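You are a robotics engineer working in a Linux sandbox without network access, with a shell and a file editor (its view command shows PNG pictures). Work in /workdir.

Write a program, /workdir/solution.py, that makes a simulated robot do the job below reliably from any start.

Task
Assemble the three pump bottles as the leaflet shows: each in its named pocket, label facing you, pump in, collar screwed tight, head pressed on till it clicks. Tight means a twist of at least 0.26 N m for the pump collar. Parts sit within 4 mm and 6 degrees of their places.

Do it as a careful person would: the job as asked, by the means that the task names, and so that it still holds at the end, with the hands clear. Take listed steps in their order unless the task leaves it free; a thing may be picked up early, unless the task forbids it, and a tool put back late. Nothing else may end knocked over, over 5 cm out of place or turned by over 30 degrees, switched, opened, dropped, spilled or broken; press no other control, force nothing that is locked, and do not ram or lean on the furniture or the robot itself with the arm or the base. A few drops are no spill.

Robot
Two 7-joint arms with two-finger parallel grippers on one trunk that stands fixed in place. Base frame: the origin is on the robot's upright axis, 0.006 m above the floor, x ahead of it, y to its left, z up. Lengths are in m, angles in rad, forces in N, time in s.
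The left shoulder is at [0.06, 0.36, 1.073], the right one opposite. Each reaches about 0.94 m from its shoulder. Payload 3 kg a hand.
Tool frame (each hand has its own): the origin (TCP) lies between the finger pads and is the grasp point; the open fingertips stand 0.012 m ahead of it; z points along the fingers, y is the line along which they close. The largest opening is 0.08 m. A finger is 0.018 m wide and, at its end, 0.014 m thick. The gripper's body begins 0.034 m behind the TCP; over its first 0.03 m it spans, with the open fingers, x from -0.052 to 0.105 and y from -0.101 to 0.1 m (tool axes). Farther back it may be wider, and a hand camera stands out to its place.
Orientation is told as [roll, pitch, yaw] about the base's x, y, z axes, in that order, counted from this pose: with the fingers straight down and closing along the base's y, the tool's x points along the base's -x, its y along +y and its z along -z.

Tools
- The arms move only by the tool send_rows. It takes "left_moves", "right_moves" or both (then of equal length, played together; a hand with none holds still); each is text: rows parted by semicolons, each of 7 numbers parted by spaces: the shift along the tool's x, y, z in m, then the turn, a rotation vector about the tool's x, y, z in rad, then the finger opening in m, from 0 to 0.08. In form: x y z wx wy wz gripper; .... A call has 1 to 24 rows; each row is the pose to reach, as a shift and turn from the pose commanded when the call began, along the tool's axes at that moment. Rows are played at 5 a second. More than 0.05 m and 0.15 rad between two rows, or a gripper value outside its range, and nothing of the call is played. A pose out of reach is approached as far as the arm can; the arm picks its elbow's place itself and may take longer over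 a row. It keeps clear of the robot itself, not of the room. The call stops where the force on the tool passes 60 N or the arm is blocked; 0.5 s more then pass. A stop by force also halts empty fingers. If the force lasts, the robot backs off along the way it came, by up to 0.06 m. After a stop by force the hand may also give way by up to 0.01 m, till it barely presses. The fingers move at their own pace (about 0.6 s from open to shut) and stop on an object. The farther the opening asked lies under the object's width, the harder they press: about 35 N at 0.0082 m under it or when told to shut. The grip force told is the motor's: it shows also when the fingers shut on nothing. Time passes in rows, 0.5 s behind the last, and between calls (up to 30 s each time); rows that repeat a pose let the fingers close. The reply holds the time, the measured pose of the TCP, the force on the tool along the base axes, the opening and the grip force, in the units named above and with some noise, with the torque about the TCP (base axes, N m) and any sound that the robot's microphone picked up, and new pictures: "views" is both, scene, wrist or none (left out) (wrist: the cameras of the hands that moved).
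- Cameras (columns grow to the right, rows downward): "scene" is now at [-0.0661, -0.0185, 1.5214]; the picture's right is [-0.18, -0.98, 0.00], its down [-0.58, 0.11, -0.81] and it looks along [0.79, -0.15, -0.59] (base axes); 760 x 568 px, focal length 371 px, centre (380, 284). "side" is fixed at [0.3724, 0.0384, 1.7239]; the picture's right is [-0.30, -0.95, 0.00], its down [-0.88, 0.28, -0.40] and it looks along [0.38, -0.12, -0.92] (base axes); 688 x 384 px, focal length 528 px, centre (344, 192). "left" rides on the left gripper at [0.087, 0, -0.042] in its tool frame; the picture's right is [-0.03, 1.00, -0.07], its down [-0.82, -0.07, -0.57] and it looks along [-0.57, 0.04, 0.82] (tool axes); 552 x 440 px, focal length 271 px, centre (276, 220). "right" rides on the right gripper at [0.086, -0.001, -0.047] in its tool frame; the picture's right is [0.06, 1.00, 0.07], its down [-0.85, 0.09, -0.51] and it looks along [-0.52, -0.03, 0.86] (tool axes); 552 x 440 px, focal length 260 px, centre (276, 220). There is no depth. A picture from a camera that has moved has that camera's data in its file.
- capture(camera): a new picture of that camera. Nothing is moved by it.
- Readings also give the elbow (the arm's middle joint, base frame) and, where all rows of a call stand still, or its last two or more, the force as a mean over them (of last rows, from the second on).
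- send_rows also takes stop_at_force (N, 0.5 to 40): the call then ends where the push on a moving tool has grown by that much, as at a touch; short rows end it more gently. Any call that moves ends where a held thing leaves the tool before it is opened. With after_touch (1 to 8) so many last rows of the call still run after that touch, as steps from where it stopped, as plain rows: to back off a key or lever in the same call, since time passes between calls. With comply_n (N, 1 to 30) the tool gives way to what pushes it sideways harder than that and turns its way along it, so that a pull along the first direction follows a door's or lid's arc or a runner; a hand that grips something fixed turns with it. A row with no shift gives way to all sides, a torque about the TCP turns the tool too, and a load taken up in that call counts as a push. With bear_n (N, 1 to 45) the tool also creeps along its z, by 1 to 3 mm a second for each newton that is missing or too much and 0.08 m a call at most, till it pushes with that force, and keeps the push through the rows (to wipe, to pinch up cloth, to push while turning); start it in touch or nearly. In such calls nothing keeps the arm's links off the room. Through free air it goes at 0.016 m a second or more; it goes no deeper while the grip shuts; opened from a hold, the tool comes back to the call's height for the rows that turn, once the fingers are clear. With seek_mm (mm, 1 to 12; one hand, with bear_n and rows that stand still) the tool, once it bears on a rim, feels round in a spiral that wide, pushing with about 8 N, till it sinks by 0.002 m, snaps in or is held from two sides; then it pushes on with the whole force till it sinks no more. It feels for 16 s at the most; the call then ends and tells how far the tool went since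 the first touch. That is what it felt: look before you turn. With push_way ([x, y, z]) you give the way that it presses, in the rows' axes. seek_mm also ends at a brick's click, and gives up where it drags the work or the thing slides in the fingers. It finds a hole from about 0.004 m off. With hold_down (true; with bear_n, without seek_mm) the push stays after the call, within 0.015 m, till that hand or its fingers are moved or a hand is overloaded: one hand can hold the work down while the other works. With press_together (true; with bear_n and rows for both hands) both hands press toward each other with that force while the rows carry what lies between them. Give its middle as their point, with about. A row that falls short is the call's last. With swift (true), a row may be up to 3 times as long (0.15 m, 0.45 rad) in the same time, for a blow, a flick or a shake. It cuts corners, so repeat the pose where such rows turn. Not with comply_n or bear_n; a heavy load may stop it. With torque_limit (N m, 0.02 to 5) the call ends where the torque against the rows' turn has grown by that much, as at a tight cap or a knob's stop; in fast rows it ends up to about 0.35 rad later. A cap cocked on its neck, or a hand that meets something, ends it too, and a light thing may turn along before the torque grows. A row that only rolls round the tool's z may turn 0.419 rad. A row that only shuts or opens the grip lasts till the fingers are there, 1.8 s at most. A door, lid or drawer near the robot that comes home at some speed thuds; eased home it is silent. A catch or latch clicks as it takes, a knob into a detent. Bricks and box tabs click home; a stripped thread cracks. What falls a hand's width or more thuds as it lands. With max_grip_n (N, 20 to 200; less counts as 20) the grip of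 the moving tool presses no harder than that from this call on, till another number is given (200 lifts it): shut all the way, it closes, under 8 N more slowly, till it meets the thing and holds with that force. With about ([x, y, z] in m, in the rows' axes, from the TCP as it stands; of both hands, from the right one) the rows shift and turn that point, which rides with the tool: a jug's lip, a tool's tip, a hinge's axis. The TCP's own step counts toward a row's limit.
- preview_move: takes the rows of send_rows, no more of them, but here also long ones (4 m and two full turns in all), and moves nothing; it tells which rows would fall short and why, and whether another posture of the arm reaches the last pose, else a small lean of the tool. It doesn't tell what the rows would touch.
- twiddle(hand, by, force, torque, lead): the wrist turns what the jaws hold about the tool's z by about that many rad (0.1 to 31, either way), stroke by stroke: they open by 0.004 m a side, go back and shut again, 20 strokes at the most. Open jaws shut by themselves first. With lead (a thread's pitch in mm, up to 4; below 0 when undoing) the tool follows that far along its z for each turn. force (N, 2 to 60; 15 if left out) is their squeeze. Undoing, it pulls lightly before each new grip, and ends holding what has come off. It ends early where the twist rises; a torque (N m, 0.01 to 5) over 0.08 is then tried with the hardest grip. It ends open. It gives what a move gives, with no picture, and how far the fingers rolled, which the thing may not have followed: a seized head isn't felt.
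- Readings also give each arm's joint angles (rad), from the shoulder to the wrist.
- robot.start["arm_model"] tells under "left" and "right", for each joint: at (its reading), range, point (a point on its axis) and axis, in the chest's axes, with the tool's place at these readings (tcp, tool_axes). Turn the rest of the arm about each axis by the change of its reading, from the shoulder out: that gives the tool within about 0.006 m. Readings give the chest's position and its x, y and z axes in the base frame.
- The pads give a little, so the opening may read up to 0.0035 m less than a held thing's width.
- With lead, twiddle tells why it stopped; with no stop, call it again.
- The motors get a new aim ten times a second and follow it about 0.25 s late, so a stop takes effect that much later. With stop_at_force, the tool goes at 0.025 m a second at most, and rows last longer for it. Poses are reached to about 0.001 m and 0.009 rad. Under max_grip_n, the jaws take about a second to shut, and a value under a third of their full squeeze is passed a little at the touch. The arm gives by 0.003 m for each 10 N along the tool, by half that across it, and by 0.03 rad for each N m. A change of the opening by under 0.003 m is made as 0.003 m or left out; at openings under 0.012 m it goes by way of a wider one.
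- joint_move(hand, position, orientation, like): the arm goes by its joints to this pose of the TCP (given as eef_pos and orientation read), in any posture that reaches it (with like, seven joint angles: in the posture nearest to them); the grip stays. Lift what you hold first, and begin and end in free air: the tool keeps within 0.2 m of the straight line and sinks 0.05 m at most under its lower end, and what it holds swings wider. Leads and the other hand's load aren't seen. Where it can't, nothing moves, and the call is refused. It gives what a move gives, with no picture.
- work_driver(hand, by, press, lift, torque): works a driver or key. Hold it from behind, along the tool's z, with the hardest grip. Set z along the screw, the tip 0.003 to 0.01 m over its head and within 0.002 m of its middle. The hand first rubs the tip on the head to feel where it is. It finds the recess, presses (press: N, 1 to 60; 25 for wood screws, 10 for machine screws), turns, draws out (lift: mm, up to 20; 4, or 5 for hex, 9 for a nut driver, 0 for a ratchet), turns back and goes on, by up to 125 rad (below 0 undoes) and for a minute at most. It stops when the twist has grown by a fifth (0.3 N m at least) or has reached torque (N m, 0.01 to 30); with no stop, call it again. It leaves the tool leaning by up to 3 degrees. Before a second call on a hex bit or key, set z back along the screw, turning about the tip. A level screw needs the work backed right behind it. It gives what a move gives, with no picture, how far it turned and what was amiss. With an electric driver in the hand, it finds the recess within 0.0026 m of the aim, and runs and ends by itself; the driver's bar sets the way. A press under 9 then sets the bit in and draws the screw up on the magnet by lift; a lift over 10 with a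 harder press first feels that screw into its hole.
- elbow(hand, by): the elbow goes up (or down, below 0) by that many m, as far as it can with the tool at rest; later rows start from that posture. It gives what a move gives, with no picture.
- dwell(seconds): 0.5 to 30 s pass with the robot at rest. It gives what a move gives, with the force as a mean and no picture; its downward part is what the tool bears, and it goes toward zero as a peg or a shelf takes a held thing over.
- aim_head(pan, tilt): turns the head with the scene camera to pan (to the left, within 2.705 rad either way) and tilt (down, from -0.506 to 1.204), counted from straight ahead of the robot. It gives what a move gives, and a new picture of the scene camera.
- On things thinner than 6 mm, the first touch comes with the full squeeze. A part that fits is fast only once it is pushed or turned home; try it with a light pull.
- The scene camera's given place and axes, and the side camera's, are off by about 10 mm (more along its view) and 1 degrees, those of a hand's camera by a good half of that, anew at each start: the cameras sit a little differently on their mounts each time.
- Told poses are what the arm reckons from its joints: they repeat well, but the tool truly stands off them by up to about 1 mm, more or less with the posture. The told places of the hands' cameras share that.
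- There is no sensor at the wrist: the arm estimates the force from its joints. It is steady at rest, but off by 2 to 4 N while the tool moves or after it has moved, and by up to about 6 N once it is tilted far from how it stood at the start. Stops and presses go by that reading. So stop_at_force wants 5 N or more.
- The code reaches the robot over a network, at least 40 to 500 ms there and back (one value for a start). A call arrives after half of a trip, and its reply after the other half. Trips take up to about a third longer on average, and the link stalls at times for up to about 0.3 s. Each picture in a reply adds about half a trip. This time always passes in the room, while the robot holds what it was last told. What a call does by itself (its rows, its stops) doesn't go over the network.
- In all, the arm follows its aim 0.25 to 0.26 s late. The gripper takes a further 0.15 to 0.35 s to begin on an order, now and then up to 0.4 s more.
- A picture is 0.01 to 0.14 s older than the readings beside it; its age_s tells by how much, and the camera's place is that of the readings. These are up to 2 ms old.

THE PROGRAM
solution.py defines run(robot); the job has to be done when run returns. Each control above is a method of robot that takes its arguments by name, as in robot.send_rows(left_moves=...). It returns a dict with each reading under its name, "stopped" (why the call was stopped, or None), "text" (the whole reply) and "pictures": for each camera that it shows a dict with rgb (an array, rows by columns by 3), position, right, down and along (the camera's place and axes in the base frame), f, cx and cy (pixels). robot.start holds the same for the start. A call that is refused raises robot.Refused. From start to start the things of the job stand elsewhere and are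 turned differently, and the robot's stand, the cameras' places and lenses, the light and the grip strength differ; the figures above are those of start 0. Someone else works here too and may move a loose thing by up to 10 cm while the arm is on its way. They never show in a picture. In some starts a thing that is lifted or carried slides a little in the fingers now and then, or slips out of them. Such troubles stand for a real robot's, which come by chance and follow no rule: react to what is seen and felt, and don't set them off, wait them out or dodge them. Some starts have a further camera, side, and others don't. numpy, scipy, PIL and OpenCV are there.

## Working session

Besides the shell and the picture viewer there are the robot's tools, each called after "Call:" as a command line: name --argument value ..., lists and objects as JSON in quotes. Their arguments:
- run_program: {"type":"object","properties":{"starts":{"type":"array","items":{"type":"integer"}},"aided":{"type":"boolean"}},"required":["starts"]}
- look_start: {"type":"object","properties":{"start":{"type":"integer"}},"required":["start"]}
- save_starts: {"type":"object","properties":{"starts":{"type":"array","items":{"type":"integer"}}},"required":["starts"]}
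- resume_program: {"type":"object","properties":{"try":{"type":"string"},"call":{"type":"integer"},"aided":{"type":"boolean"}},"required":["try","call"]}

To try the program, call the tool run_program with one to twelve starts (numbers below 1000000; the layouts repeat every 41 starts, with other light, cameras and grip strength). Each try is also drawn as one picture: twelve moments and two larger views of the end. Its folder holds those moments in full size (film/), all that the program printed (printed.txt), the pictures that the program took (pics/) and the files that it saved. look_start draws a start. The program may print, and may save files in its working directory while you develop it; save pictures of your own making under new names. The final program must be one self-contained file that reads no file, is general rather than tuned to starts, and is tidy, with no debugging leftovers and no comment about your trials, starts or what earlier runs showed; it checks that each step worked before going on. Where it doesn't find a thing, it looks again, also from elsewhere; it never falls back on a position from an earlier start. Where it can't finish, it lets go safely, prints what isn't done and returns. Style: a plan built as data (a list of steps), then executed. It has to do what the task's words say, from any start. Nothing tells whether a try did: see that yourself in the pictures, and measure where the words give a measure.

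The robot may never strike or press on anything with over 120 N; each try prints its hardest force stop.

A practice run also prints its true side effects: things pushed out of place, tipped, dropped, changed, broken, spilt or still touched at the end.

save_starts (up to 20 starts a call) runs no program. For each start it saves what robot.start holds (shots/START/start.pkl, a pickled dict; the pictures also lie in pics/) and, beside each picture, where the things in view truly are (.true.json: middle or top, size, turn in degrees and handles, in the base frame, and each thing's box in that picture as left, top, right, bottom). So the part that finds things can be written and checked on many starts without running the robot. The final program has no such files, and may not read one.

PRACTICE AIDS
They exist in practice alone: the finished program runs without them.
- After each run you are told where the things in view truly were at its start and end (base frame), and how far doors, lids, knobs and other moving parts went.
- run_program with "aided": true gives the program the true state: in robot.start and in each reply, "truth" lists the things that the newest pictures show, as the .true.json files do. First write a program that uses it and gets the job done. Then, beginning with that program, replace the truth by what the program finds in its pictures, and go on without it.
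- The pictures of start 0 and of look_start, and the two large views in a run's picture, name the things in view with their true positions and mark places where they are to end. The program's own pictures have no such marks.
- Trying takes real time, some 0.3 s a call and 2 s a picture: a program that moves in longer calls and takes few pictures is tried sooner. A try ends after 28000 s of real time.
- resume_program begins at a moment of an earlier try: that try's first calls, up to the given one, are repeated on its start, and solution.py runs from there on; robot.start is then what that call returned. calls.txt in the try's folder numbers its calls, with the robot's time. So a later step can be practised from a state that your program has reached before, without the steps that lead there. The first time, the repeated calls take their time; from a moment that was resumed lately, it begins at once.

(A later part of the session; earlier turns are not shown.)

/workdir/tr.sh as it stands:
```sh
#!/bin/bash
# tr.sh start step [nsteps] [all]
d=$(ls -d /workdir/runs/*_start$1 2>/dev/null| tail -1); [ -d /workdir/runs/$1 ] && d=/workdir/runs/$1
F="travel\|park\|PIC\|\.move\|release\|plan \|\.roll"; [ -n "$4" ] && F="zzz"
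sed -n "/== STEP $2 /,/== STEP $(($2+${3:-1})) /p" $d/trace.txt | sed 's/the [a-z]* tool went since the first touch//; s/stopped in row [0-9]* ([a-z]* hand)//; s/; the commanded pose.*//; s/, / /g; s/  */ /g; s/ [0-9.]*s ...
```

```bash
cd /workdir && cat src/50_plan.py; cat dev/trace.py
```

```text
# ---------------------------------------------------------------- choosing grips, ways and places

FACING_ROBOT = -np.pi / 2
HOVER = 0.07
LEANS = (0, 0.1, -0.1, 0.2, -0.2, 0.3, -0.3, 0.4, -0.4)
SLANTS = (0, 0.6, -0.6)
MOST_STRAIN, AWKWARD = 0.95, 6.0


@dataclass(frozen=True)
class Hold:
    """Where the fingers take a part: the TCP, yaw and lean of the tool in the part's frame, and the width there.

    A makeshift hold only serves to set the part down somewhere else.
    """
    at: tuple
    yaw: float
    width: float
    cost: float = 0.0
    makeshift: bool = False
    lean: float = 0.0


@dataclass(frozen=True)
class Handling:
    """How a part is held, how far it rises to come free, and how far it sinks to its seat."""
    holds: list
    spare_opening: float
    lift: float
    entry: float
    lean_cost: float
    slants: tuple = (0,)
    proud: float = 0.004


def handling_of(part):
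    size = part.scale
    if part.shape is HOLDER:
        height = HOLDER_TOP * size - 0.008
        walls = [Hold((0, side * 0.0363 * size, height), yaw, 0.0193 * size) for side in SIDES for yaw in (0, np.pi)]
        dividers = [Hold((side * POCKET_PITCH * size / 2, 0, height), way * np.pi / 2, 0.0307 * size)
                    for side in SIDES for way in SIDES]
        return Handling(walls + dividers, 0.02, 0.035, 0.035, 1.5, proud=0.012)
    if part.shape is PUMP:
        length = TUBE_LENGTH * size + 0.012
        return Handling([Hold((0, 0, PUMP_GRIP), yaw, 0.0132 * size) for yaw in ALL_ROUND], 0.02, length, length, 6)
    if part.shape is COLLAR:
        holds = [Hold((0, 0, height), yaw, COLLAR_WIDTH * size, cost)
                 for height, cost in ((0.017, 0), (0.011 * size + 0.0135, 2)) for yaw in ALL_ROUND]
        return Handling(holds, 0.009, 0, (STEM_TOP + COLLAR_LOOSE) * size + 0.008, 3, SLANTS, 0.007)
    if part.shape is HEAD:
        holds = [Hold((0, 0, height), side * np.pi / 2 + skew, HEAD_WIDTH * size, cost + abs(skew) + (side < 0))
                 for height, cost in ((HEAD_GRIP * size, 0), (0.011 * size + 0.0135, 1))
                 for side in SIDES for skew in (0, 0.25, -0.25, 0.5, -0.5)]
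        holds += [Hold((0, -out * size, HEAD_GRIP * size), yaw + side * np.pi / 2, width * size, 1, True)
                  for out, width, yaws in ((0, HEAD_WIDTH + 0.002, (0.62, -0.62, 0.8, -0.8)), (0.029, 0.008, (0,)),
                                           (0.013, 0.05, np.pi / 2 + np.linspace(-0.36, 0.36, 5)))
                  for side in SIDES for yaw in yaws]
        return Handling(holds, 0.009, 0, HEAD_DEPTH * size + 0.008, 3, SLANTS, 0.011)
    entry = (HOLDER_TOP - POCKET_FLOOR) * size + 0.012
    if part.lying:
        holds = [Hold(size * (height * Z - 0.012 * np.sign(lean) * level(yaw)), yaw, 0.052 * size, 0, True, lean)
                 for height, leans in ((0.088, (0.8, -1.15)), (0.06, (1.6, -1.6)), (0.03, (1.6, -1.6)))
                 for lean in leans for yaw in ALL_ROUND[::6]]
        return Handling(holds, 0.02, HOVER, entry, 2)
    holds = [Hold((0, 0, BOTTLE_TOP * size + 0.001), yaw, 0.0274 * size) for yaw in ALL_ROUND]
    return Handling(holds, 0.02, 0.04, entry, 5)


@dataclass
class Seat:
    """Where a part belongs: a pose in the frame of its support, or in the base frame."""
    support: Thing
    offset: np.ndarray

    @property
    def pose(self):
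        return self.support.pose @ self.offset if self.support else self.offset


@dataclass
class Transfer:
    """A way to bring a part to its seat: tool is the grip in the part's frame, path the hand's way out from it."""
    cost: float
    arm: Arm
    tool: np.ndarray
    width: float
    opening: float
    way: np.ndarray
    path: list
    origin: Seat
    seat: Seat = None


def strain_cost(strain):
    return np.where(strain > MOST_STRAIN, np.inf, strain ** 2)


def gap_cost(gap):
    return np.where(gap < 0, np.inf, 3 * ramp(gap, 0.012, 0) ** 3 + 3 * ramp(gap, 0.003, 0))


def path_cost(bench, arm, path, opening, ignored):
    cost = strain_cost(arm.strain(np.array(path)).max())
    if np.isinf(cost) or not bench.within_span(path[0]):
        return np.inf
    aside = abs(wrap(arm.attitude(path[0])[1] - arm.bearing(path[0][:3, 3])))
    return float(cost + 0.05 * aside + gap_cost(bench.clearance(path, opening, ignored).min()))


def rising(tool, height, way=Z, step=0.025):
    return [shifted(tool, part * way) for part in np.linspace(0, height, int(height / step) + 2)]


def picks(bench, arm, part, lean, ignored, makeshift=False):
    """The ways in which a hand with this lean can take a part from where it is."""
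    handling = handling_of(part)
    for hold in handling.holds:
        tool, opening = tool_pose(hold.at, hold.yaw, hold.lean + lean), hold.width + handling.spare_opening
        grip = part.pose @ tool
        if hold.makeshift > makeshift or np.isinf(path_cost(bench, arm, [grip], opening, ignored)):
            continue
        options, doubt = [], 2 * sum(norm(turn_of(inverse(tool) @ failed)) < 0.25 for failed in part.failed_grips)
        for slant in handling.slants:
            way = unit(Z + slant * np.cross(grip[:3, 1], Z))
            path = rising(grip, max(HOVER, handling.lift), way, 0.004 if slant else 0.025)
            path += rising(path[-1], 0.05)[1:] if slant else []
            cost = path_cost(bench, arm, path, opening, ignored) + 0.3 * abs(slant) + doubt
            options.append(Transfer(cost + hold.cost + handling.lean_cost * abs(lean), arm, tool, hold.width,
                                    opening, way, path, Seat(None, part.pose)))
            if cost < 0.3:
                break
        best = min(options, key=lambda option: option.cost)
        if np.isfinite(best.cost):
            yield best


def plan_transfer(bench, arms, part, seat):
    """The easiest way to bring a part onto a seat, or None."""
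    handling, ignored = handling_of(part), [part, seat.support]
    if seat.support not in (None, bench.holder):
        ignored += bench.load(seat.support)
    best, place_costs = None, {}
    for lean, arm in itertools.product(LEANS, arms):
        if best and best.cost < handling.lean_cost * abs(lean):
            break
        for pick in picks(bench, arm, part, lean, (part,), seat.support is None):
            for turn in (0,) if part.shape.period else ALL_ROUND:
                tool = seat.pose @ pose(turn=turn * Z) @ pick.tool
                key = arm, tuple(np.round(tool, 4).flat)
                if key not in place_costs:
                    path = rising(tool, handling.entry if seat.support else 2 * HOVER)
                    place_costs[key] = path_cost(bench, arm, path, pick.opening, ignored)
                if pick.cost + place_costs[key] < (best.cost if best else np.inf):
                    best = replace(pick, cost=pick.cost + place_costs[key],
                                   seat=Seat(seat.support, seat.offset @ pose(turn=turn * Z)))
    return best


def can_go_on(bench, arms, part, stop, seat):
    """Whether a part could easily be brought from another pose to its seat or, if it lay there, be stood up."""
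    actual, part.pose = part.pose, stop
    seats = [Seat(None, upright(*part.at[:2], bench.table, yaw)) for yaw in ALL_ROUND[::3]] if part.lying else [seat]
    easy = any(getattr(plan_transfer(bench, arms, part, each), "cost", np.inf) < 4 for each in seats)
    part.pose = actual
    return easy


def plan_stopover(bench, arms, part, seat):
    """A free spot on the table or on a tray where a part can be set down and taken anew, or None."""
    spots = np.vstack([GROUND[::12, ::12][bench.room[::12, ::12] > 0.045] + bench.table * Z, bench.bottle_spots,
                       bench.tray.to_base([(x, -0.06, TRAY_FLOOR) for x in np.linspace(-0.07, 0.07, 5)])])
    handiness = norm(spots - part.at) + spots[:, 0] - np.minimum(norm(spots - bench.holder.at), 0.25)
    spots = spots[np.argsort(handiness)]
    for stance, radius in [(pose(), 0.044), (part.tipped(), 0.075)][:1 + part.lying]:
        free = spots[bench.free_radius(spots, part) > radius][:10]
        transfers = (plan_transfer(bench, arms, part, Seat(None, upright(*spot, yaw_of(seat.pose) + turn) @ stance))
                     for turn in (0, 1.6, -1.6, 3.1, 0.8, -0.8, 2.4, -2.4) for spot in free)
        useful = (each for each in transfers if each and can_go_on(bench, arms, part, each.seat.pose, seat))
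        best = min(itertools.islice(useful, 5), key=lambda transfer: transfer.cost, default=None)
        if best:
            return best.seat
    return None


def plan_rake(bench, arm, pump_pose, collar, goal):
    """Tool poses that put the tip of a held pump into a collar, draw it to a point and come out."""
    pump, options = Thing("pump", PUMP, pump_pose, bench.scale), []
    for turn, lean in itertools.product((0, 0.25, -0.25, 0.5, -0.5), (0.45, 0.6, 0.75)):
        tool = tool_pose((0, 0, 0), yaw_of(bench.tray.pose) + np.pi / 2 + turn, lean)
        axis, near_tip = (tool @ pump_pose)[:3, 2], carry(tool @ pump_pose, (0.009 - TUBE_LENGTH * bench.scale) * Z)
        corners = [shifted(tool, at + 0.0155 * bench.scale * Z - near_tip + out * axis)
                   for at, out in ((goal, 0.04), (collar.at, 0.02), (collar.at, 0), (goal, 0), (goal, 0.04))]
        path = np.array(arm.lines(corners, 0.02))
        gap = bench.clearance(path, 0.013, (collar, arm.held), pump).min()
        options.append((strain_cost(arm.strain(path).max()) + gap_cost(gap) + 2 * (1 - axis[2]) + abs(turn), corners))
    cost, corners = min(options, key=lambda option: option[0])
    if np.isinf(cost):
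        raise OutOfReach(f"not even a tube reaches the {collar.name}")
    return corners


def rake_goal(bench, arms, collar, seat):
    """The nearest point on the tray to which a collar can slide and from which it can be taken."""
    goals = bench.tray.to_base([(x, y, TRAY_FLOOR) for x in np.linspace(-0.08, 0.08, 9) for y in (-0.005, -0.025)])
    ways = collar.at + np.linspace(0.2, 1, 9)[:, None, None] * (goals - collar.at)
    tightness = ramp(np.min([bench.free_radius(points, collar) for points in ways], axis=0), 0.025, 0)
    for goal in goals[np.argsort(norm(goals - collar.at) + tightness)]:
        if can_go_on(bench, arms, collar, pose(goal), seat):
            return goal
    raise OutOfReach(f"there is no better place for the {collar.name}")


def reach_cost(arm, points, lean_cost):
    """How hard it is for an arm to work at each of these points."""
    return np.min([strain_cost(arm.strain(np.array([tool_pose(at, arm.bearing(at), lean) for at in points])))
                   + lean_cost * lean for lean in (0, 0.1, 0.2, 0.3)], axis=0)


def crowding_cost(bench, arm, part, feet):
    """How hard it is to pick a part up when a bottle stands at each of these points."""
    ignored = [thing for thing in bench.things if thing is part or bench.tray not in (thing, thing.rests_on)]
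    heights, radii = bench.scale * np.array([(0.05, 0.085, 0.13, 0.16), (0.03, 0.03, 0.018, 0.018)])
    column = feet[:, None] + heights[:, None] * Z
    costs = np.full(len(feet), 5.0)
    for pick in (pick for lean in LEANS[:7] for pick in picks(bench, arm, part, lean, ignored)):
        open_ = costs > pick.cost
        own = np.array([carry(inverse(tool), column[open_]) for tool in pick.path])
        gaps = np.min([prism.distance(own) - radii for prism in HAND_BODY], axis=(0, 1, 3))
        costs[open_] = np.minimum(costs[open_], pick.cost + gap_cost(gaps))
    return costs


def holder_places(bench, left, right):
    """Poses on the bare table in which the holder faces the robot, the handiest first."""
    holder = bench.holder
    outline = holder.scale * HOLDER.points[::5]
    places, costs = [], []
    for yaw in FACING_ROBOT + np.array([0, 0.06, -0.06, 0.12, -0.12, 0.24, -0.24, 0.5, -0.5, 0.8, -0.8]):
        if places and abs(yaw - FACING_ROBOT) > 0.3:
            break
        centres = GROUND[::2][bench.room[::2] > 0.045] + bench.table * Z
        centres = centres[np.all([norm(centres - arm.shoulder) < 0.92 for arm in (left, right)], axis=0)]
        room = bench.room[ground_cells(centres[:, None] + carry(pose(turn=yaw * Z), outline))].min(axis=1)
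        places += [upright(*centre, yaw) for centre in centres[room > 0]]
        costs.extend(3 * abs(yaw - FACING_ROBOT) + 0.025 / room[room > 0])
    if abs(wrap(yaw_of(holder.pose) - FACING_ROBOT)) < 0.1:
        places, costs = places + [holder.pose], costs + [0.3]
    if not places:
        return []
    feet = np.array([carry(place, holder.scale * POCKET_PITCH * np.outer(ROW, X)) for place in places])
    spots, index = np.unique(np.round(feet.reshape(-1, 3) / 0.008) * 0.008, axis=0, return_inverse=True)
    index = index.reshape(-1, 3)
    reach = reach_cost(left, spots + 0.17 * bench.scale * Z, 5) + reach_cost(right, spots + 0.27 * bench.scale * Z, 8)
    costs = costs + np.minimum(reach, 6)[index].sum(axis=1)
    for part in bench.things:
        if part.shape in (COLLAR, HEAD):
            costs += crowding_cost(bench, right, part, spots)[index].max(axis=1)
    return [places[each] for each in np.argsort(costs)]


def within_reach(arm, tool):
    """The tool pose, drawn toward the shoulder as far as it has to be."""
    inward = -level(arm.bearing(tool[:3, 3]))
    return next((each for each in rising(tool, 0.15, inward) if arm.strain(each) < MOST_STRAIN), tool)


def way_out(bench, arm):
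    """The direction in which a hand can rise: slanting, if the rack is above it."""
    others = [thing for thing in bench.things if thing is not bench.tray]
    return max((unit(Z + slant * np.cross(arm.pose[:3, 1], Z)) for slant in SLANTS),
               key=lambda way: min(0, *bench.clearance(rising(arm.pose, HOVER, way)[1:], arm.width, others)))


def route(bench, arm, goal):
    """Corners of a clear way for the hand and its load to a pose, as low as it can be."""
    start = arm.pose

    def gap(*corners):
        path = [corners[0]] + arm.lines(corners, 0.02, 0.14)
        if arm.strain(np.array(path)).max() > max(1, arm.strain(start) + 0.02):
            return -1
        return bench.clearance_of(arm, path)

    ample = min(0.008, gap(start), gap(goal)) - 0.002
    heights = np.arange(min(start[2, 3], goal[2, 3]), max(start[2, 3], goal[2, 3], bench.table + 0.4) + 0.05, 0.02)
    for least, height in itertools.product((ample, min(ample, 0) - 0.001), heights):
        up, over = (within_reach(arm, shifted(end, (height - end[2, 3]) * Z)) if height > end[2, 3] else end
                    for end in (start, goal))
        detours = [[], [tool_pose(end[:3, 3], arm.attitude(end)[1]) for end in (up, over)]]
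        if arm.held is bench.holder:
            detours += [[shifted(over, up[:3, 3] - over[:3, 3])], [shifted(up, over[:3, 3] - up[:3, 3])]]
        for between in detours:
            if gap(up, *between, over) > 0.015 and min(gap(start, up), gap(over, goal)) > least:
                return [each for each in (up, *between, over) if each is not start and each is not goal] + [goal]
    raise Trouble(f"there is no clear way for the {arm.side} hand")


def vantages(bench, arm, target, distance, azimuth, pitch):
    """Poses from which a hand's camera looks at a point, nearest to the wished direction first."""
    mount = arm.mount
    for turn, nod in sorted(itertools.product((0, 0.25, -0.25, 0.5, -0.5), (0, 0.15, -0.15, 0.3, -0.3)), key=norm):
        along = np.sin(pitch + nod) * level(azimuth + turn) - np.cos(pitch + nod) * Z
        tool = tool_pose((0, 0, 0), azimuth + turn, pitch + nod - np.arctan2(-mount[0, 2], mount[2, 2]))
        tool = shifted(tool, target - distance * along - (tool @ mount)[:3, 3])
        inside = tool[0, 3] > 0.33 and bench.within_span(tool)
        if inside and arm.strain(tool) < 0.7 and bench.clearance_of(arm, [tool]) > 0.02:
            yield np.hypot(turn, nod) + arm.strain(tool), tool

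# ======== dev only
import pickle as _pk, time as _tm, traceback as _tb, sys as _sys
np.set_printoptions(precision=4,suppress=True,linewidth=200)
class _T:
    n=0; clock=0; truth=[]; f=None; log=[]; job=None
def _say(*a):
    if _T.f: print(*a,file=_T.f,flush=True)
def _where():
    f=_sys._getframe(2); o=[]
    while f:
        n=f.f_code.co_name
        if n in('carry_out','run'): break
        if n not in('send','play','w') and n[0] not in '<_': o.append(n)
        f=f.f_back
    return '.'.join(o[:3][::-1])
class _Proxy:
    def __init__(s,r): s.r=r; s.start=r.start; s.Refused=r.Refused
    def __getattr__(s,name):
        def call(**k):
            if globals().get('_DROP') and name=='send_rows': _drop(k)
            try: r=getattr(s.r,name)(**k)
            except s.Refused as e: _T.log.append((name,str(e))); _say('REFUSED',e); raise
            _T.n+=1
            _T.log.append((name,{**r,'pictures':{c:{a:b for a,b in p.items() if a!='rgb'} for c,p in r.get('pictures',{}).items()}}))
            if name=='capture': _T.truth=r.get('truth') or []; _say(_T.n,'PIC',k['camera'],_where()); return r
            h=k.get('hand') or('left' if 'left_moves' in k else 'right'); _T.clock=r['clock']
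            ex=[l[:110] for l in r['text'].split('\n') if not l.startswith(('clock','left_','right_','chest','stops so far','head pan','left joints','right joints'))]
            ex=['TOUCH' if 'the push' in e or 'by as much' in e else e for e in ex]
            _say(_T.n,r['clock'],h[0],_where(),r[h+'_eef_pos'],r[h+'_orientation'],'F',r[h+'_ft_force'],'M',r[h+'_moment'][2],'w',r[h+'_width'],round(r[h+'_finger_force']),*ex)
            return r
        return call
_dropped=set()
def _drop(k):
    arm=next((a for a in _T.job.arms if a.held and a.side+'_moves' in k),None)
    f=_sys._getframe(); names=[]
    while f: names.append(f.f_code.co_name); f=f.f_back
    if not arm or arm.held.kind not in _DROP or arm.held.name in _dropped or 'present' not in names: return
    _dropped.add(arm.held.name); rows=[r.split() for r in k[arm.side+'_moves'].split(';')]
    at=np.random.default_rng(int(_T.clock*10)).integers(len(rows)); rows=(rows+[list(rows[-1]) for _ in range(9)])[:min(at+9,24)]
    for r in rows[at:at+3]: r[6]='%.4f'%min(.08,arm.width+.012)
    for i in range(at+7,len(rows)): rows[i]=rows[at+6]
    k[arm.side+'_moves']='; '.join(' '.join(r) for r in rows); _say('DROP',arm.held.name,at,len(rows))
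_KEY={'holder':'holder','bottle':'bottle','pump':'dip','collar':'collar','head':'head','tray':'pump tray'}
_MID={'holder':(0,0,.018),'bottle':(0,0,.058),'pump':(0,0,-.036),'collar':(0,0,.0085),'head':(0,-.01275,.011),'tray':(0,0,.06)}
def _err(t):
    c=t.to_base(_MID[t.kind]); C=[x for x in _T.truth if (t.name.split()[0] if t.kind=='bottle' else _KEY[t.kind]) in x['name']]
    if not C: return 'no truth'
    x=min(C,key=lambda x:norm(c-x['centre']))
    return 'err %s yaw %.0f tilt %.0f/%s'%(((c-x['centre'])*1e3).round(1),np.degrees(wrap(yaw_of(t.pose)-np.radians(x['yaw']))) if t.shape.period else 0,np.degrees(tilt_of(t.pose)),x['tilt'])
def _wrap(o,name,after=None,before=None):
    f=o[name] if isinstance(o,dict) else getattr(o,name)
    def w(*a,**k):
        b=before(*a) if before else None; t=_tm.process_time(); r=f(*a,**k)
        if after: after(r,b,_tm.process_time()-t,*a)
        return r
    o.__setitem__(name,w) if isinstance(o,dict) else setattr(o,name,w)
_wrap(Bench,'spot',lambda r,b,dt,s,t,*a:_say('   spot',t.name,r,'%.2f'%t.agreement,'moved',((t.at-b[:3,3])*1e3).round(1),'%.1f'%np.degrees(wrap(yaw_of(t.pose)-yaw_of(b))),_err(t),'%.1fs'%dt),lambda s,t,*a:t.pose)
def _ih(r,b,dt,s,arm,v):
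    d=arm.held_pose@inverse(b); _say('   inhand',arm.held.name,'%.2f'%arm.held.agreement,(d[:3,3]*1e3).round(1),np.degrees(turn_of(d)).round(1),_err(arm.held),'%.1fs'%dt)
_wrap(Bench,'spot_in_hand',_ih,lambda s,arm,v:arm.held_pose)
_wrap(Bench,'set_height',lambda r,b,dt,s,h,v:_say('   table %.4f seen %.4f scale %.3f'%(h,b,s.scale),[round(x['size'][0]/(.26 if 'holder' in x['name'] else .27),3) for x in _T.truth if 'holder' in x['name'] or x['name']=='pump tray'],*[a.mount_error*1e3 for a in _T.job.arms]),lambda s,h,v:s.table)
_wrap(Bench,'read_label',lambda r,b,dt,s,t,v:_say('   label',t.name,r.round(1)))
_wrap(Bench,'read_plates',lambda r,b,dt,s,v:_say('   plates',r[0].round(1),r[1]))
_wrap(globals(),'plan_transfer',lambda r,b,dt,B,A,p,*a:_say('   plan',p.name,r and '%s cost %.1f lean %.1f at %s way %s'%(r.arm.side,r.cost,tilt_of(r.tool@FINGERS_DOWN),r.tool[:3,3],r.way.round(1)),'%.1fs'%dt))
_wrap(Bench,'spot_on_axis',lambda r,b,dt,s,t,f,v:_say('   axis',t.name,'%.2f'%r.agreement,((r.at-f[:3,3])*1e3).round(1),'%.1f'%np.degrees(yaw_of(inverse(f)@r.pose)),_err(r)))
def _fi(r,b,dt,t,*a):
    if _sys._getframe(2).f_code.co_name=='inspect': _say('   final',t.name,'%.2f'%r.agreement,((r.at-t.at)*1e3).round(1),'%.1f'%np.degrees(yaw_of(inverse(_T.job.bench.holder.pose)@r.pose)),_err(r))
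_wrap(globals(),'fitted',_fi)
def _step(job,step):
    _T.job=job; _say('== STEP',PLAN.index(step),step.what,'after call',_T.n)
    if not globals().get('_REPLAY'): _save(job,'state_%02d.pkl'%PLAN.index(step))
def _shapes(): return {'h':HOLDER,'p':PUMP,'c':COLLAR,'d':HEAD,'t':PUMP_TRAY,**BOTTLES,**{k:v for k,v in globals().items() if isinstance(v,type) and v.__module__==Job.__module__}}
def _save(job,fn):
    K={id(v):k for k,v in _shapes().items()}
    class P(_pk.Pickler):
        def persistent_id(s,o): return 'robot' if isinstance(o,_Proxy) else 'reply' if isinstance(o,dict) and 'pictures' in o else K.get(id(o))
    try: P(open(fn,'wb')).dump(job.__dict__)
    except Exception as e: _say('no state',e)
def _load(fn,robot):
    class U(_pk.Unpickler):
        def persistent_load(s,k): return robot if k=='robot' else robot.start if k=='reply' else _shapes()[k]
    job=Job.__new__(Job); job.__dict__.update(U(fn).load()); job.bench.__dict__.setdefault('bottle_spots',np.array([t.at for t in job.bench.things if t.kind=='bottle' and not t.rests_on]).reshape(-1,3)); return job
_wrap(globals(),'carry_out',None,_step)
_print=print
def print(*a,**k):
    _print(*a,**k)
    if 'file' not in k: _say('!!',*a)
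_run=run
def run(robot):
    _T.f=_T.f or open('trace.txt','w')
    try:
        if globals().get('_STATE'):
            import io,base64,zlib
            job=_load(io.BytesIO(zlib.decompress(base64.b64decode(_STATE))),_Proxy(robot))
            job.glances=itertools.cycle((0,.4,-.4))
            for a in job.arms: a.gate=tool_pose((.56,.42*a.sign,1.1)); a.aim=a.pose; a.opening=0. if a.held else min(a.width,.08)
            if globals().get('_EXTRA'): _T.job=job; _EXTRA(job)
            for step in PLAN[_FROM:_TO]:
                if not carry_out(job,step): break
        else:
            if globals().get('_TO'): del PLAN[_TO:]
            _run(_Proxy(robot))
    except Exception:
        if globals().get('_REPLAY'): raise
        print(_tb.format_exc()[-700:])
    finally:
        if not globals().get('_REPLAY'): _pk.dump((dict(robot.start),_T.log),open('log.pkl','wb'))
    print('clock',_T.clock,'calls',_T.n,'cpu %.0f'%_tm.process_time())
```

```bash
cd /workdir && for s in 255 258 262 263; do echo == $s; grep -v "^$" runs/042_start$s/printed.txt | cut -c1-200 | head -20; done; cat dev/fs2.py
```

```text
== 255
Trying to put the middle head on: the second head does not click onto the stem and is taken anew.
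Trying to put the middle head on: the fingers did not close on the second head.
Trying to put the middle head on: the second head does not click onto the stem and is taken anew.
Trying to put the middle head on: the second head does not sit in its place.
Trying to put the middle head on: the second head does not meet the stem.
Not done: put the middle head on; press the middle head home; point the middle spout to the front; put the right head on; press the right head home; point the right spout to the front; check the finis
clock 1005.2 calls 532 cpu 97
== 258
Trying to lay the middle collar on: the fingers did not close on the third collar.
Trying to lay the right collar on: no hand can bring the third collar to its place.
Trying to put the left head on: the left hand did not get to its place (stopped in row 18 (left hand): the force on the tool passed its limit at 62 N (the readings are from after the stop); the comman
Trying to put the left head on: the left hand did not get to its place (stopped in row 4 (left hand): the force on the tool passed its limit at 70 N (the readings are from after the stop); the command
Trying to put the left head on: the holder is not to be found.
Trying to put the left head on: the holder is not to be found.
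Trying to put the left head on: the holder is not to be found.
Not done: put the left head on; press the left head home; point the left spout to the front; put the middle head on; press the middle head home; point the middle spout to the front; put the right head
clock 1079.3 calls 649 cpu 267
== 262
Trying to put the right pump in: the third pump does not go home.
Trying to put the left head on: there is no clear way for the right hand.
Trying to put the left head on: there is no clear way for the right hand.
Trying to put the left head on: there is no clear way for the right hand.
Trying to put the left head on: there is no clear way for the right hand.
Trying to put the left head on: there is no clear way for the right hand.
Not done: put the left head on; press the left head home; point the left spout to the front; put the middle head on; press the middle head home; point the middle spout to the front; put the right head
clock 891.9 calls 528 cpu 194
== 263
Trying to put the left head on: the third head does not click onto the stem and is taken anew.
Trying to put the left head on: the left hand did not get to its place (stopped in row 13 (left hand): the force on the tool passed its limit at 71 N (the readings are from after the stop); the comman
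Trying to put the left head on: the left hand did not get to its place (stopped in row 4 (left hand): the force on the tool passed its limit at 60 N (the readings are from after the stop); the command
Trying to put the left head on: the left hand did not get to its place (stopped in row 5 (left hand): the force on the tool passed its limit at 80 N (the readings are from after the stop); the command
Trying to put the left head on: the left hand did not get to its place (stopped in row 5 (left hand): the force on the tool passed its limit at 73 N (the readings are from after the stop); the command
Not done: put the left head on; press the left head home; point the left spout to the front; put the middle head on; press the middle head home; point the middle spout to the front; put the right head
clock 869.6 calls 550 cpu 91
import glob,re,sys,numpy as np
for d in sorted(sum((glob.glob('/workdir/runs/'+p+'*') for p in sys.argv[1:]),[])):
    try: L=open(d+'/trace.txt').read().split('\n')
    except: continue
    out=[];cur=None
    for i,l in enumerate(L):
        m=re.match(r'\d+ \S+ (.) (\S*) \[(.*?)\] \[(.*?)\] F \[(.*?)\] M (\S+) w \S+ (\d+)',l)
        if m:
            z=float(m[3].split(',')[2])*1e3; w=m[2]
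            if re.search('stem.feel',w):
                if cur is None: cur=['L%.1f'%abs(float(m[4].split(',')[1]))]; rim=z; g=m[7]
                else: cur.append('%.1f%s'%(rim-z,'*'*('snap' in l)))
            elif cur is not None and 'shove' in w: cur.append('%s%.1f%s'%('P' if 'press_head' in w else 'S',rim-z if 'press_head' not in w else 0,'*'*('snap' in l)))
        elif cur and ' axis ' in l and not any(c[0]=='a' for c in cur):
            a=re.search(r'head (\S+) \[(.*?)\]',l); cur.append('a%s/%.0f'%(a[1][1:],float(a[2].split()[2])))
        elif cur and 'STEP' in l and 'spout' in l: out.append(' '.join(cur).replace('P0.0','P').replace('0.','.')); cur=None
    if out: print(d[-12:].replace('start',''),'g'+g,' | '.join(out))
```

```bash
cd /workdir && python dev/fs2.py 042; ./tr.sh 255 17 1 | cut -c1-170 | head -80
```

```text
== STEP 17 put the middle head on after call 431
433 spot second head True 0.70 moved [-0. 0. 0.] 0.0 no truth
435 797.9 r take.reach.feel [0.6826 -0.3503 0.7704] [-0.002 0.0 0.564] F [1.5 -0.8 -0.7] M 0.08 w 0.0319 0
436 799.3 r bring.take.grip [0.6825 -0.3502 0.7705] [-0.002 0.0 0.564] F [1.5 -0.9 -0.4] M 0.08 w 0.022 45
439 inhand second head 0.42 [0. 0. 0.] [0. 0. 0.] no truth
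439 spot holder True 0.66 moved [-0.3 0.3 0. ] 1.0 no truth
439 spot green bottle True 0.79 moved [ 1.2 -0.7 0. ] 0.0 no truth
443 812.2 r push_onto_stem.touch.feel [0.6556 0.0317 0.9176] [0.0 0.004 -0.503] F [0.7 1.3 2.5] M 0.05 w 0.022 45 TOUCH
445 815.6 r push_onto_stem.touch.feel [0.6542 0.0283 0.9169] [-0.007 -0.002 -0.494] F [1.6 1.1 3.8] M -0.05 w 0.022 45 TOUCH
446 819.5 r push_onto_stem.shove.feel [0.6539 0.0283 0.9163] [0.003 -0.005 -0.494] F [2.3 0.9 4.9] M 0.04 w 0.022 45 TOUCH
447 822.3 r push_onto_stem.shove.feel [0.6544 0.0286 0.9163] [0.002 -0.005 -0.494] F [1.9 -0.6 6.2] M 0.07 w 0.022 45 TOUCH
!! Trying to put the middle head on: the second head does not click onto the stem and is taken anew.
448 825.9 r back_off.feel [0.6546 0.0289 0.985] [-0.007 -0.004 -0.494] F [2.2 -1.0 3.1] M 0.1 w 0.022 45
450 831.5 r deliver.put.feel [0.682 -0.3508 0.7702] [-0.002 0.002 0.559] F [0.7 -1.5 0.5] M 0.14 w 0.022 45 TOUCH
453 spot second head True 0.68 moved [-0.1 -0. 0. ] 4.7 no truth
456 spot second head False 0.18 moved [0. 0. 0.] 0.0 no truth
460 spot second head True 0.66 moved [85.6 7.2 -4.7] -35.7 no truth
462 spot second head True 0.47 moved [-0.9 0.1 0. ] 0.2 no truth
464 863.8 r take.reach.feel [0.7675 -0.3435 0.7674] [0.0 -0.297 0.274] F [2.1 -1.2 5.2] M 0.18 w 0.0325 0
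465 865.3 r bring.take.grip [0.7675 -0.3432 0.7674] [0.0 -0.296 0.265] F [2.0 -1.0 5.2] M 0.2 w 0.0264 45
!! Trying to put the middle head on: the fingers did not close on the second head.
467 870.5 r back_off.feel [0.7322 -0.3533 0.8264] [0.0 -0.296 0.265] F [1.0 -0.4 -0.5] M 0.04 w 0.0522 0
469 spot second head True 0.45 moved [2.2 2.4 0. ] 2.5 no truth
471 880.4 r take.reach.feel [0.7692 -0.3404 0.772] [-0.001 -0.398 0.56] F [0.0 0.2 0.9] M 0.16 w 0.0322 0
472 881.6 r bring.take.grip [0.7691 -0.3403 0.7717] [0.0 -0.396 0.56] F [0.2 0.1 0.9] M 0.14 w 0.0238 45
475 inhand second head 0.23 [0. 0. 0.] [-0. 0. -0.] no truth
475 spot holder True 0.62 moved [0.6 0.3 0. ] -1.2 no truth
475 spot green bottle True 0.77 moved [1.9 0. 0. ] 0.0 no truth
478 894.6 r push_onto_stem.touch.feel [0.6551 0.0336 0.9175] [0.002 -0.395 -0.028] F [0.6 -3.3 1.2] M 0.37 w 0.0238 45 TOUCH
480 898.0 r push_onto_stem.touch.feel [0.6551 0.029 0.9162] [0.004 -0.395 -0.028] F [-0.9 -2.3 3.0] M 0.08 w 0.0238 45 TOUCH
481 903.6 r push_onto_stem.shove.feel [0.6489 0.0308 0.8882] [0.012 -0.408 -0.021] F [-6.3 -0.7 31.4] M 0.37 w 0.0206 45
!! Trying to put the middle head on: the second head does not click onto the stem and is taken anew.
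482 907.3 r back_off.feel [0.6516 0.0263 0.9392] [-0.002 -0.396 -0.025] F [1.0 0.4 -0.2] M 0.03 w 0.0206 45
484 913.3 r deliver.put.feel [0.7667 -0.3437 0.7688] [0.0 -0.401 0.512] F [0.7 -0.3 0.1] M 0.24 w 0.0206 45
487 spot second head False 0.26 moved [0. 0. 0.] 0.0 no truth
488 918.4 r put.let_go.feel [0.767 -0.3435 0.7685] [0.0 -0.401 0.513] F [1.1 0.3 2.3] M 0.1 w 0.0467 0
489 919.6 r put.let_go.feel [0.7608 -0.3475 0.7681] [0.0 -0.403 0.511] F [2.8 2.5 4.0] M 0.02 w 0.0467 0
491 spot second head False 0.23 moved [0. 0. 0.] 0.0 no truth
492 923.1 r put.let_go.feel [0.766 -0.3435 0.7687] [0.0 -0.401 0.513] F [3.2 -1.8 1.0] M 0.23 w 0.0467 0
493 924.3 r put.let_go.feel [0.773 -0.3405 0.7711] [0.002 -0.4 0.511] F [2.5 -1.6 0.9] M 0.2 w 0.0467 0
495 spot second head False 0.27 moved [0. 0. 0.] 0.0 no truth
!! Trying to put the middle head on: the second head does not sit in its place.
496 930.0 r back_off.feel [0.7672 -0.3437 0.8562] [0.0 -0.402 0.511] F [1.8 0.9 0.3] M 0.02 w 0.0467 0
500 spot second head True 0.66 moved [-7.7 -1.8 0. ] -15.0 no truth
502 spot second head True 0.53 moved [4.4 0.1 0. ] -4.2 no truth
504 952.0 r take.reach.feel [0.7639 -0.3451 0.7668] [-0.003 -0.199 0.187] F [0.7 -2.4 1.2] M 0.18 w 0.0328 0
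505 953.4 r bring.take.grip [0.7639 -0.3446 0.7669] [0.0 -0.201 0.187] F [0.9 -0.2 3.3] M 0.15 w 0.0209 45
508 inhand second head 0.17 [0. 0. 0.] [-0. 0. -0.] no truth
508 spot holder True 0.65 moved [-0.2 -0.2 0. ] 0.6 no truth
508 spot green bottle True 0.80 moved [ 1. -0. 0.] 0.0 no truth
511 966.8 r push_onto_stem.touch.feel [0.6539 0.0325 0.9088] [0.0 -0.195 -0.007] F [4.1 -0.9 1.2] M 0.24 w 0.0209 45 TOUCH
513 970.1 r push_onto_stem.touch.feel [0.6533 0.0291 0.9089] [0.002 -0.206 -0.007] F [3.4 -0.5 2.3] M 0.05 w 0.0209 45 TOUCH
515 973.3 r push_onto_stem.touch.feel [0.6518 0.0273 0.9029] [-0.007 -0.197 -0.014] F [2.6 0.1 2.2] M 0.2 w 0.0209 46
!! Trying to put the middle head on: the second head does not meet the stem.
516 977.1 r back_off.feel [0.6522 0.0272 0.9729] [-0.007 -0.197 -0.014] F [1.7 -0.8 0.6] M 0.0 w 0.0209 45
518 983.9 r withdraw.put.feel [0.7592 -0.3447 0.7669] [0.002 -0.204 0.262] F [2.9 -2.0 1.1] M 0.21 w 0.0209 44 TOUCH
521 spot second head False 0.25 moved [0. 0. 0.] 0.0 no truth
522 988.8 r put.let_go.feel [0.7589 -0.345 0.7673] [0.002 -0.204 0.262] F [0.2 -0.2 0.9] M 0.08 w 0.0467 0
523 990.4 r put.let_go.feel [0.7536 -0.3465 0.7669] [0.0 -0.204 0.262] F [0.2 0.1 4.4] M 0.04 w 0.0467 0 TOUCH
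525 spot second head False 0.30 moved [0. 0. 0.] 0.0 no truth
526 993.8 r put.let_go.feel [0.7597 -0.3444 0.7669] [0.0 -0.204 0.262] F [0.8 0.0 3.8] M 0.2 w 0.0467 0
527 995.1 r put.let_go.feel [0.7662 -0.3427 0.7681] [0.0 -0.204 0.262] F [1.9 0.1 1.0] M 0.06 w 0.0467 0
529 spot second head False 0.31 moved [0. 0. 0.] 0.0 no truth
530 1000.7 r withdraw.back_off.feel [0.7596 -0.3449 0.8541] [0.0 -0.204 0.262] F [2.0 -0.3 -1.7] M -0.09 w 0.0467 0
!! Not done: put the middle head on; press the middle head home; point the middle spout to the front; put the right head on; press the right head home; point the right sp
!! clock 1005.2 calls 532 cpu 97
```

```bash
cd /workdir && sed -i "s/re.search('stem.feel',w)/re.search('stem.feel|touch.feel',w)/" dev/fs2.py && python dev/fs2.py 042 038; ./tr.sh 255 14 2 | cut -c1-170 | head -30
```

```text
038_237 g65 L.0 1.4 S8.9* a.65/1 P | L.0 8.6* S8.6 a.63/1 P | L.0 2.7 S9.0* a.67/0 P
038_238 g43 L.0 5.4 S9.1* a.68/0 P | L.3 6.2 S9.6* a.62/0 P | L.3 .3 S6.3 a.29/7 P P*
038_240 g49 L.0 3.5 S8.7* a.68/1 P | L.0 2.3 S9.2* a.65/0 P | L.0 1.6 S8.9* a.71/0 P
038_241 g52 L.1 1.1 S8.7* a.64/0 P | L.0 2.6 S9.0* a.66/0 P | L.0 1.5 S3.7* a.65/-0 P
038_242 g47 L.0 4.7 S9.5* a.64/1 P | L.1 1.7 S9.3* a.61/1 P | L.0 2.7 S9.4* a.64/1 P
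038_243 g60 L.0 1.0 S8.3* a.65/1 P | L.0 1.7 S8.5* a.70/2 P | L.1 -.1 -.1 .1 -.1 -.1 -.3 -.2 -.3 1.4 S8.2* a.65/1 P
042_252 g59 L.3 1.7 S8.7* a.52/1 P | L.0 1.9 S8.8* a.64/1 P | L.0 1.3 S8.8* a.71/1 P
042_253 g53 L.3 1.6 S9.2* a.68/1 P | L.0 1.4 S1.9* a.64/1 P | L.0 1.9 S1.0* a.43/1 P
042_254 g56 L.0 1.5 S9.4* a.68/1 P | L.0 1.8 S9.4* a.65/1 P | L.1 1.4 S11.9* a.70/1 P
042_255 g45 L.0 .6 1.0 S8.8* a.65/1 P
042_256 g55 L.0 1.8 S8.4* a.65/2 P | L.2 1.9 S8.4* a.64/1 P | L.0 2.1 S8.4* a.62/1 P
042_257 g33 L.3 2.9 S12.8* a.56/1 P | L.1 4.2 S13.0* a.57/1 P | L.2 2.1 S12.8* a.63/1 P
042_259 g53 L.0 1.2 S9.9* a.70/0 P | L.0 1.7 S12.7* a.67/1 P | L.1 1.0 S1.1* a.71/0 P
042_260 g63 L.0 5.2 S8.8* a.61/1 P | L.0 1.8 S9.1* a.68/2 P | L.0 1.3 S8.9* a.63/1 P
042_261 g52 L.0 1.2 S8.5* a.65/0 P | L.0 .8 S1.8* a.69/2 P | L.0 1.1 S12.2* a.67/0 P
== STEP 14 put the left head on after call 405
407 spot first head True 0.75 moved [-0. -0. -0.] -0.0 no truth
409 743.4 r take.reach.feel [0.6669 -0.2185 0.7702] [0.002 0.002 -0.176] F [2.2 -0.5 0.6] M 0.11 w 0.0328 0
410 744.8 r bring.take.grip [0.6667 -0.2183 0.7706] [-0.007 0.0 -0.176] F [2.3 -0.5 1.2] M 0.16 w 0.0223 45
413 inhand first head 0.46 [-0. 0. -0.4] [-0. -0. 0.] no truth
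413 spot holder True 0.72 moved [-0.9 0.1 0. ] 0.1 no truth
413 spot brown bottle True 0.77 moved [0.8 0.2 0. ] 0.0 no truth
416 756.5 r push_onto_stem.touch.feel [0.6544 0.1111 0.9183] [-0.003 -0.003 -0.012] F [1.2 -0.8 1.1] M 0.09 w 0.0223 45 TOUCH
418 760.0 r push_onto_stem.touch.feel [0.6544 0.107 0.9177] [-0.012 0.003 -0.012] F [2.1 -0.4 0.3] M 0.05 w 0.0223 45 TOUCH
420 763.4 r push_onto_stem.touch.feel [0.6525 0.1066 0.9173] [-0.01 0.001 -0.003] F [1.7 0.5 1.2] M 0.01 w 0.0223 45 TOUCH
421 768.0 r push_onto_stem.shove.feel [0.653 0.1062 0.9095] [0.002 -0.009 -0.004] F [-0.3 -0.2 4.2] M 0.06 w 0.0223 45 heard: snap TOUCH
424 spot holder True 0.73 moved [ 0.5 -0.7 0. ] -0.2 no truth
 axis first head 0.65 [-0. 0.2 1.1] 1.1 no truth
== STEP 15 press the left head home after call 425
428 778.1 r press_head.feel [0.6538 0.1061 0.925] [-0.003 0.0 -0.011] F [2.2 -0.3 2.8] M 0.09 w 0.0 30 TOUCH
429 782.2 r press_head.shove.feel [0.6542 0.1058 0.9248] [0.0 -0.008 -0.01] F [3.8 1.3 3.3] M 0.06 w 0.0 31 TOUCH
431 spot holder True 0.71 moved [-0.1 0.1 0. ] -0.3 no truth
 axis first head 0.68 [0. 0.3 0.7] 1.4 no truth
== STEP 16 point the left spout to the front after call 431
```

```bash
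cd /workdir && ./tr.sh 263 14 1 all | grep -v "plan " | cut -c1-170 | head -60
```

```text
== STEP 14 put the left head on after call 518
519 799.3 r travel.park.move [0.5604 -0.4204 1.1009] [0.0 0.003 -0.005] F [-0.4 2.2 -0.4] M 0.07 w 0.0584 0
520 801.0 r travel.park.fold [0.4198 -0.4195 1.0994] [0.0 0.0 -0.002] F [2.0 -0.4 0.4] M 0.09 w 0.0584 0
521 805.3 l approach.travel.move [0.5752 -0.199 0.8268] [0.002 0.005 -0.536] F [-0.5 2.9 -0.2] M 0.06 w 0.032 0
522 PIC left take.approach.picture
522 spot third head True 0.77 moved [ 0. -0. 0.] -0.0 no truth
523 807.2 l bring.take.move [0.5736 -0.1996 0.8261] [0.002 0.002 -0.536] F [0.3 2.1 -0.1] M -0.02 w 0.032 0
524 810.7 l take.reach.feel [0.5735 -0.1993 0.7565] [0.0 -0.004 -0.543] F [-0.2 1.0 0.4] M 0.06 w 0.032 0
525 811.9 l bring.take.grip [0.574 -0.1993 0.7569] [0.0 -0.004 -0.543] F [-0.1 1.1 0.2] M 0.06 w 0.0221 49
526 813.7 l bring.take.move [0.574 -0.1983 0.8266] [0.0 -0.004 -0.543] F [0.6 2.0 -1.6] M 0.05 w 0.0221 49
527 817.8 l present.travel.move [0.6449 0.1689 0.9124] [0.0 -0.004 0.454] F [0.4 1.6 0.2] M 0.19 w 0.0221 49
528 PIC left put.present.picture
528 inhand third head 0.57 [ 0. -0.1 0.1] [-0. -0. -0.] no truth
528 spot holder True 0.71 moved [-0. -0.2 0. ] -0.1 no truth
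528 spot brown bottle True 0.66 moved [ 0.4 -0. 0. ] 0.0 no truth
529 819.4 l present.settle.move [0.6459 0.1688 0.9118] [0.002 -0.004 0.454] F [-0.2 1.3 -0.1] M 0.07 w 0.0221 49
530 820.6 l push_onto_stem.touch.move [0.6442 0.1731 0.9103] [0.002 -0.004 0.454] F [0.7 0.1 -0.6] M -0.01 w 0.0221 49
531 822.3 l push_onto_stem.touch.feel [0.644 0.1731 0.904] [0.002 -0.004 0.454] F [-0.3 1.2 2.2] M 0.16 w 0.0221 49 TOUCH
532 823.5 l push_onto_stem.touch.move [0.6462 0.1692 0.9072] [0.002 -0.004 0.454] F [-1.5 2.3 0.1] M 0.06 w 0.0221 48
533 825.2 l push_onto_stem.touch.feel [0.6465 0.1692 0.9032] [0.002 -0.004 0.454] F [-0.9 1.3 2.2] M 0.05 w 0.0221 49 TOUCH
534 828.7 l push_onto_stem.shove.feel [0.6496 0.1694 0.8977] [-0.01 -0.017 0.456] F [-0.8 0.9 4.3] M 0.08 w 0.0221 49 TOUCH
!! Trying to put the left head on: the third head does not click onto the stem and is taken anew.
535 832.2 l back_off.feel [0.6495 0.1693 0.9665] [-0.009 -0.012 0.455] F [0.9 2.6 -1.7] M 0.03 w 0.0221 49
536 835.6 l present.travel.move [0.5791 -0.2063 0.8983] [-0.035 -0.024 -0.543] F [-0.2 2.8 3.5] M 0.06 w 0.0221 49 : the force on the tool passed its limit at 71 N (the r
!! Trying to put the left head on: the left hand did not get to its place (: the force on the tool passed its limit at 71 N (the readings are from after the stop)
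537 839.0 l back_off.feel [0.5798 -0.2056 0.967] [-0.031 -0.025 -0.541] F [0.5 1.3 -3.4] M -0.04 w 0.0221 49
538 840.3 l present.travel.move [0.5794 -0.2025 0.8975] [-0.026 -0.017 -0.541] F [0.4 1.6 3.2] M 0.03 w 0.0221 48 : the force on the tool passed its limit at 60 N (the re
!! Trying to put the left head on: the left hand did not get to its place (: the force on the tool passed its limit at 60 N (the readings are from after the stop)
539 844.0 l back_off.feel [0.5787 -0.2031 0.9667] [-0.024 -0.019 -0.541] F [-0.1 2.2 -2.3] M 0.04 w 0.0221 49
540 845.7 l present.travel.move [0.5823 -0.207 0.8974] [-0.051 -0.04 -0.546] F [-0.1 4.6 5.8] M -0.01 w 0.0221 49 : the force on the tool passed its limit at 80 N (the re
!! Trying to put the left head on: the left hand did not get to its place (: the force on the tool passed its limit at 80 N (the readings are from after the stop)
541 849.4 l back_off.feel [0.5826 -0.2068 0.9679] [-0.047 -0.04 -0.546] F [-0.8 1.7 -3.2] M 0.1 w 0.0221 49
542 851.0 l present.travel.move [0.5835 -0.2073 0.8969] [-0.058 -0.042 -0.545] F [-0.7 2.4 4.9] M 0.06 w 0.0221 49 : the force on the tool passed its limit at 73 N (the r
!! Trying to put the left head on: the left hand did not get to its place (: the force on the tool passed its limit at 73 N (the readings are from after the stop)
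543 854.6 l back_off.feel [0.5832 -0.2074 0.9659] [-0.052 -0.044 -0.545] F [0.2 0.5 -1.9] M -0.07 w 0.0221 50
544 856.4 l present.travel.move [0.5833 -0.2083 0.8968] [-0.058 -0.051 -0.543] F [0.7 3.2 4.3] M 0.05 w 0.0221 49 : the force on the tool passed its limit at 90 N (the re
545 857.5 l withdraw.feel [0.5835 -0.2085 0.8969] [-0.056 -0.051 -0.544] F [-0.2 3.0 1.9] M 0.01 w 0.0221 49 TOUCH
546 858.8 l withdraw.feel [0.5835 -0.2084 0.8968] [-0.059 -0.051 -0.543] F [0.1 2.5 1.5] M 0.02 w 0.0221 49 TOUCH
547 860.4 l withdraw.release [0.5834 -0.2085 0.8973] [-0.061 -0.052 -0.544] F [0.1 3.1 3.5] M 0.01 w 0.0482 0
548 864.0 l withdraw.back_off.feel [0.5825 -0.208 0.9673] [-0.059 -0.051 -0.543] F [0.0 1.0 -1.6] M -0.01 w 0.0482 0
549 868.1 l withdraw.park.move [0.5592 0.4203 1.1004] [-0.002 -0.002 -0.005] F [0.2 -0.1 -1.8] M 0.1 w 0.0482 0
550 869.6 l withdraw.park.fold [0.4196 0.4197 1.1004] [0.002 -0.003 -0.003] F [2.6 1.4 -0.7] M 0.05 w 0.0482 0
!! Not done: put the left head on; press the left head home; point the left spout to the front; put the middle head on; press the middle head home; point the middle spout
!! clock 869.6 calls 550 cpu 91
```

```bash
cd /workdir && cat dev/pic.py; python dev/pic.py 255:439,456,462,469,475,502
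```

```text
"""pic.py [crop x0,y0,x1,y1,zoom] start:call,call ... -> view/a.png (rotated 180)"""
import sys,glob,os,pickle,cv2,numpy as np
from lib import grid
args=sys.argv[1:]; crop=None
if ':' not in args[0]: crop=[float(x) for x in args.pop(0).split(',')]
ims=[]
for a in args:
    name,ns=a.split(':'); d=glob.glob(f'/workdir/runs/{name}')[0] if 'start' in name else sorted(glob.glob(f'/workdir/runs/*_start{name}'))[-1]
    calls=[int(l.split()[0]) for l in open(d+'/trace.txt') if ' PIC ' in l]
    files=sorted((f for f in glob.glob(d+'/pics/*.png') if '/000_' not in f),key=lambda f:int(os.path.basename(f).split('_')[0]))
    for n in map(int,ns.split(',')):
        i=next(i for i,c in enumerate(calls) if c>=n); im=cv2.imread(files[i])[::-1,::-1]
        if crop: x0,y0,x1,y1=map(int,crop[:4]); im=cv2.resize(im[y0:y1,x0:x1],None,fx=crop[4],fy=crop[4],interpolation=cv2.INTER_CUBIC)
        im=np.uint8(255*(im/255)**.65); cv2.putText(im,f'{name}:{calls[i]}',(4,14),0,.5,(0,255,255),1); ims.append(im)
grid(ims,min(len(ims),int(1400/ims[0].shape[1])))
```

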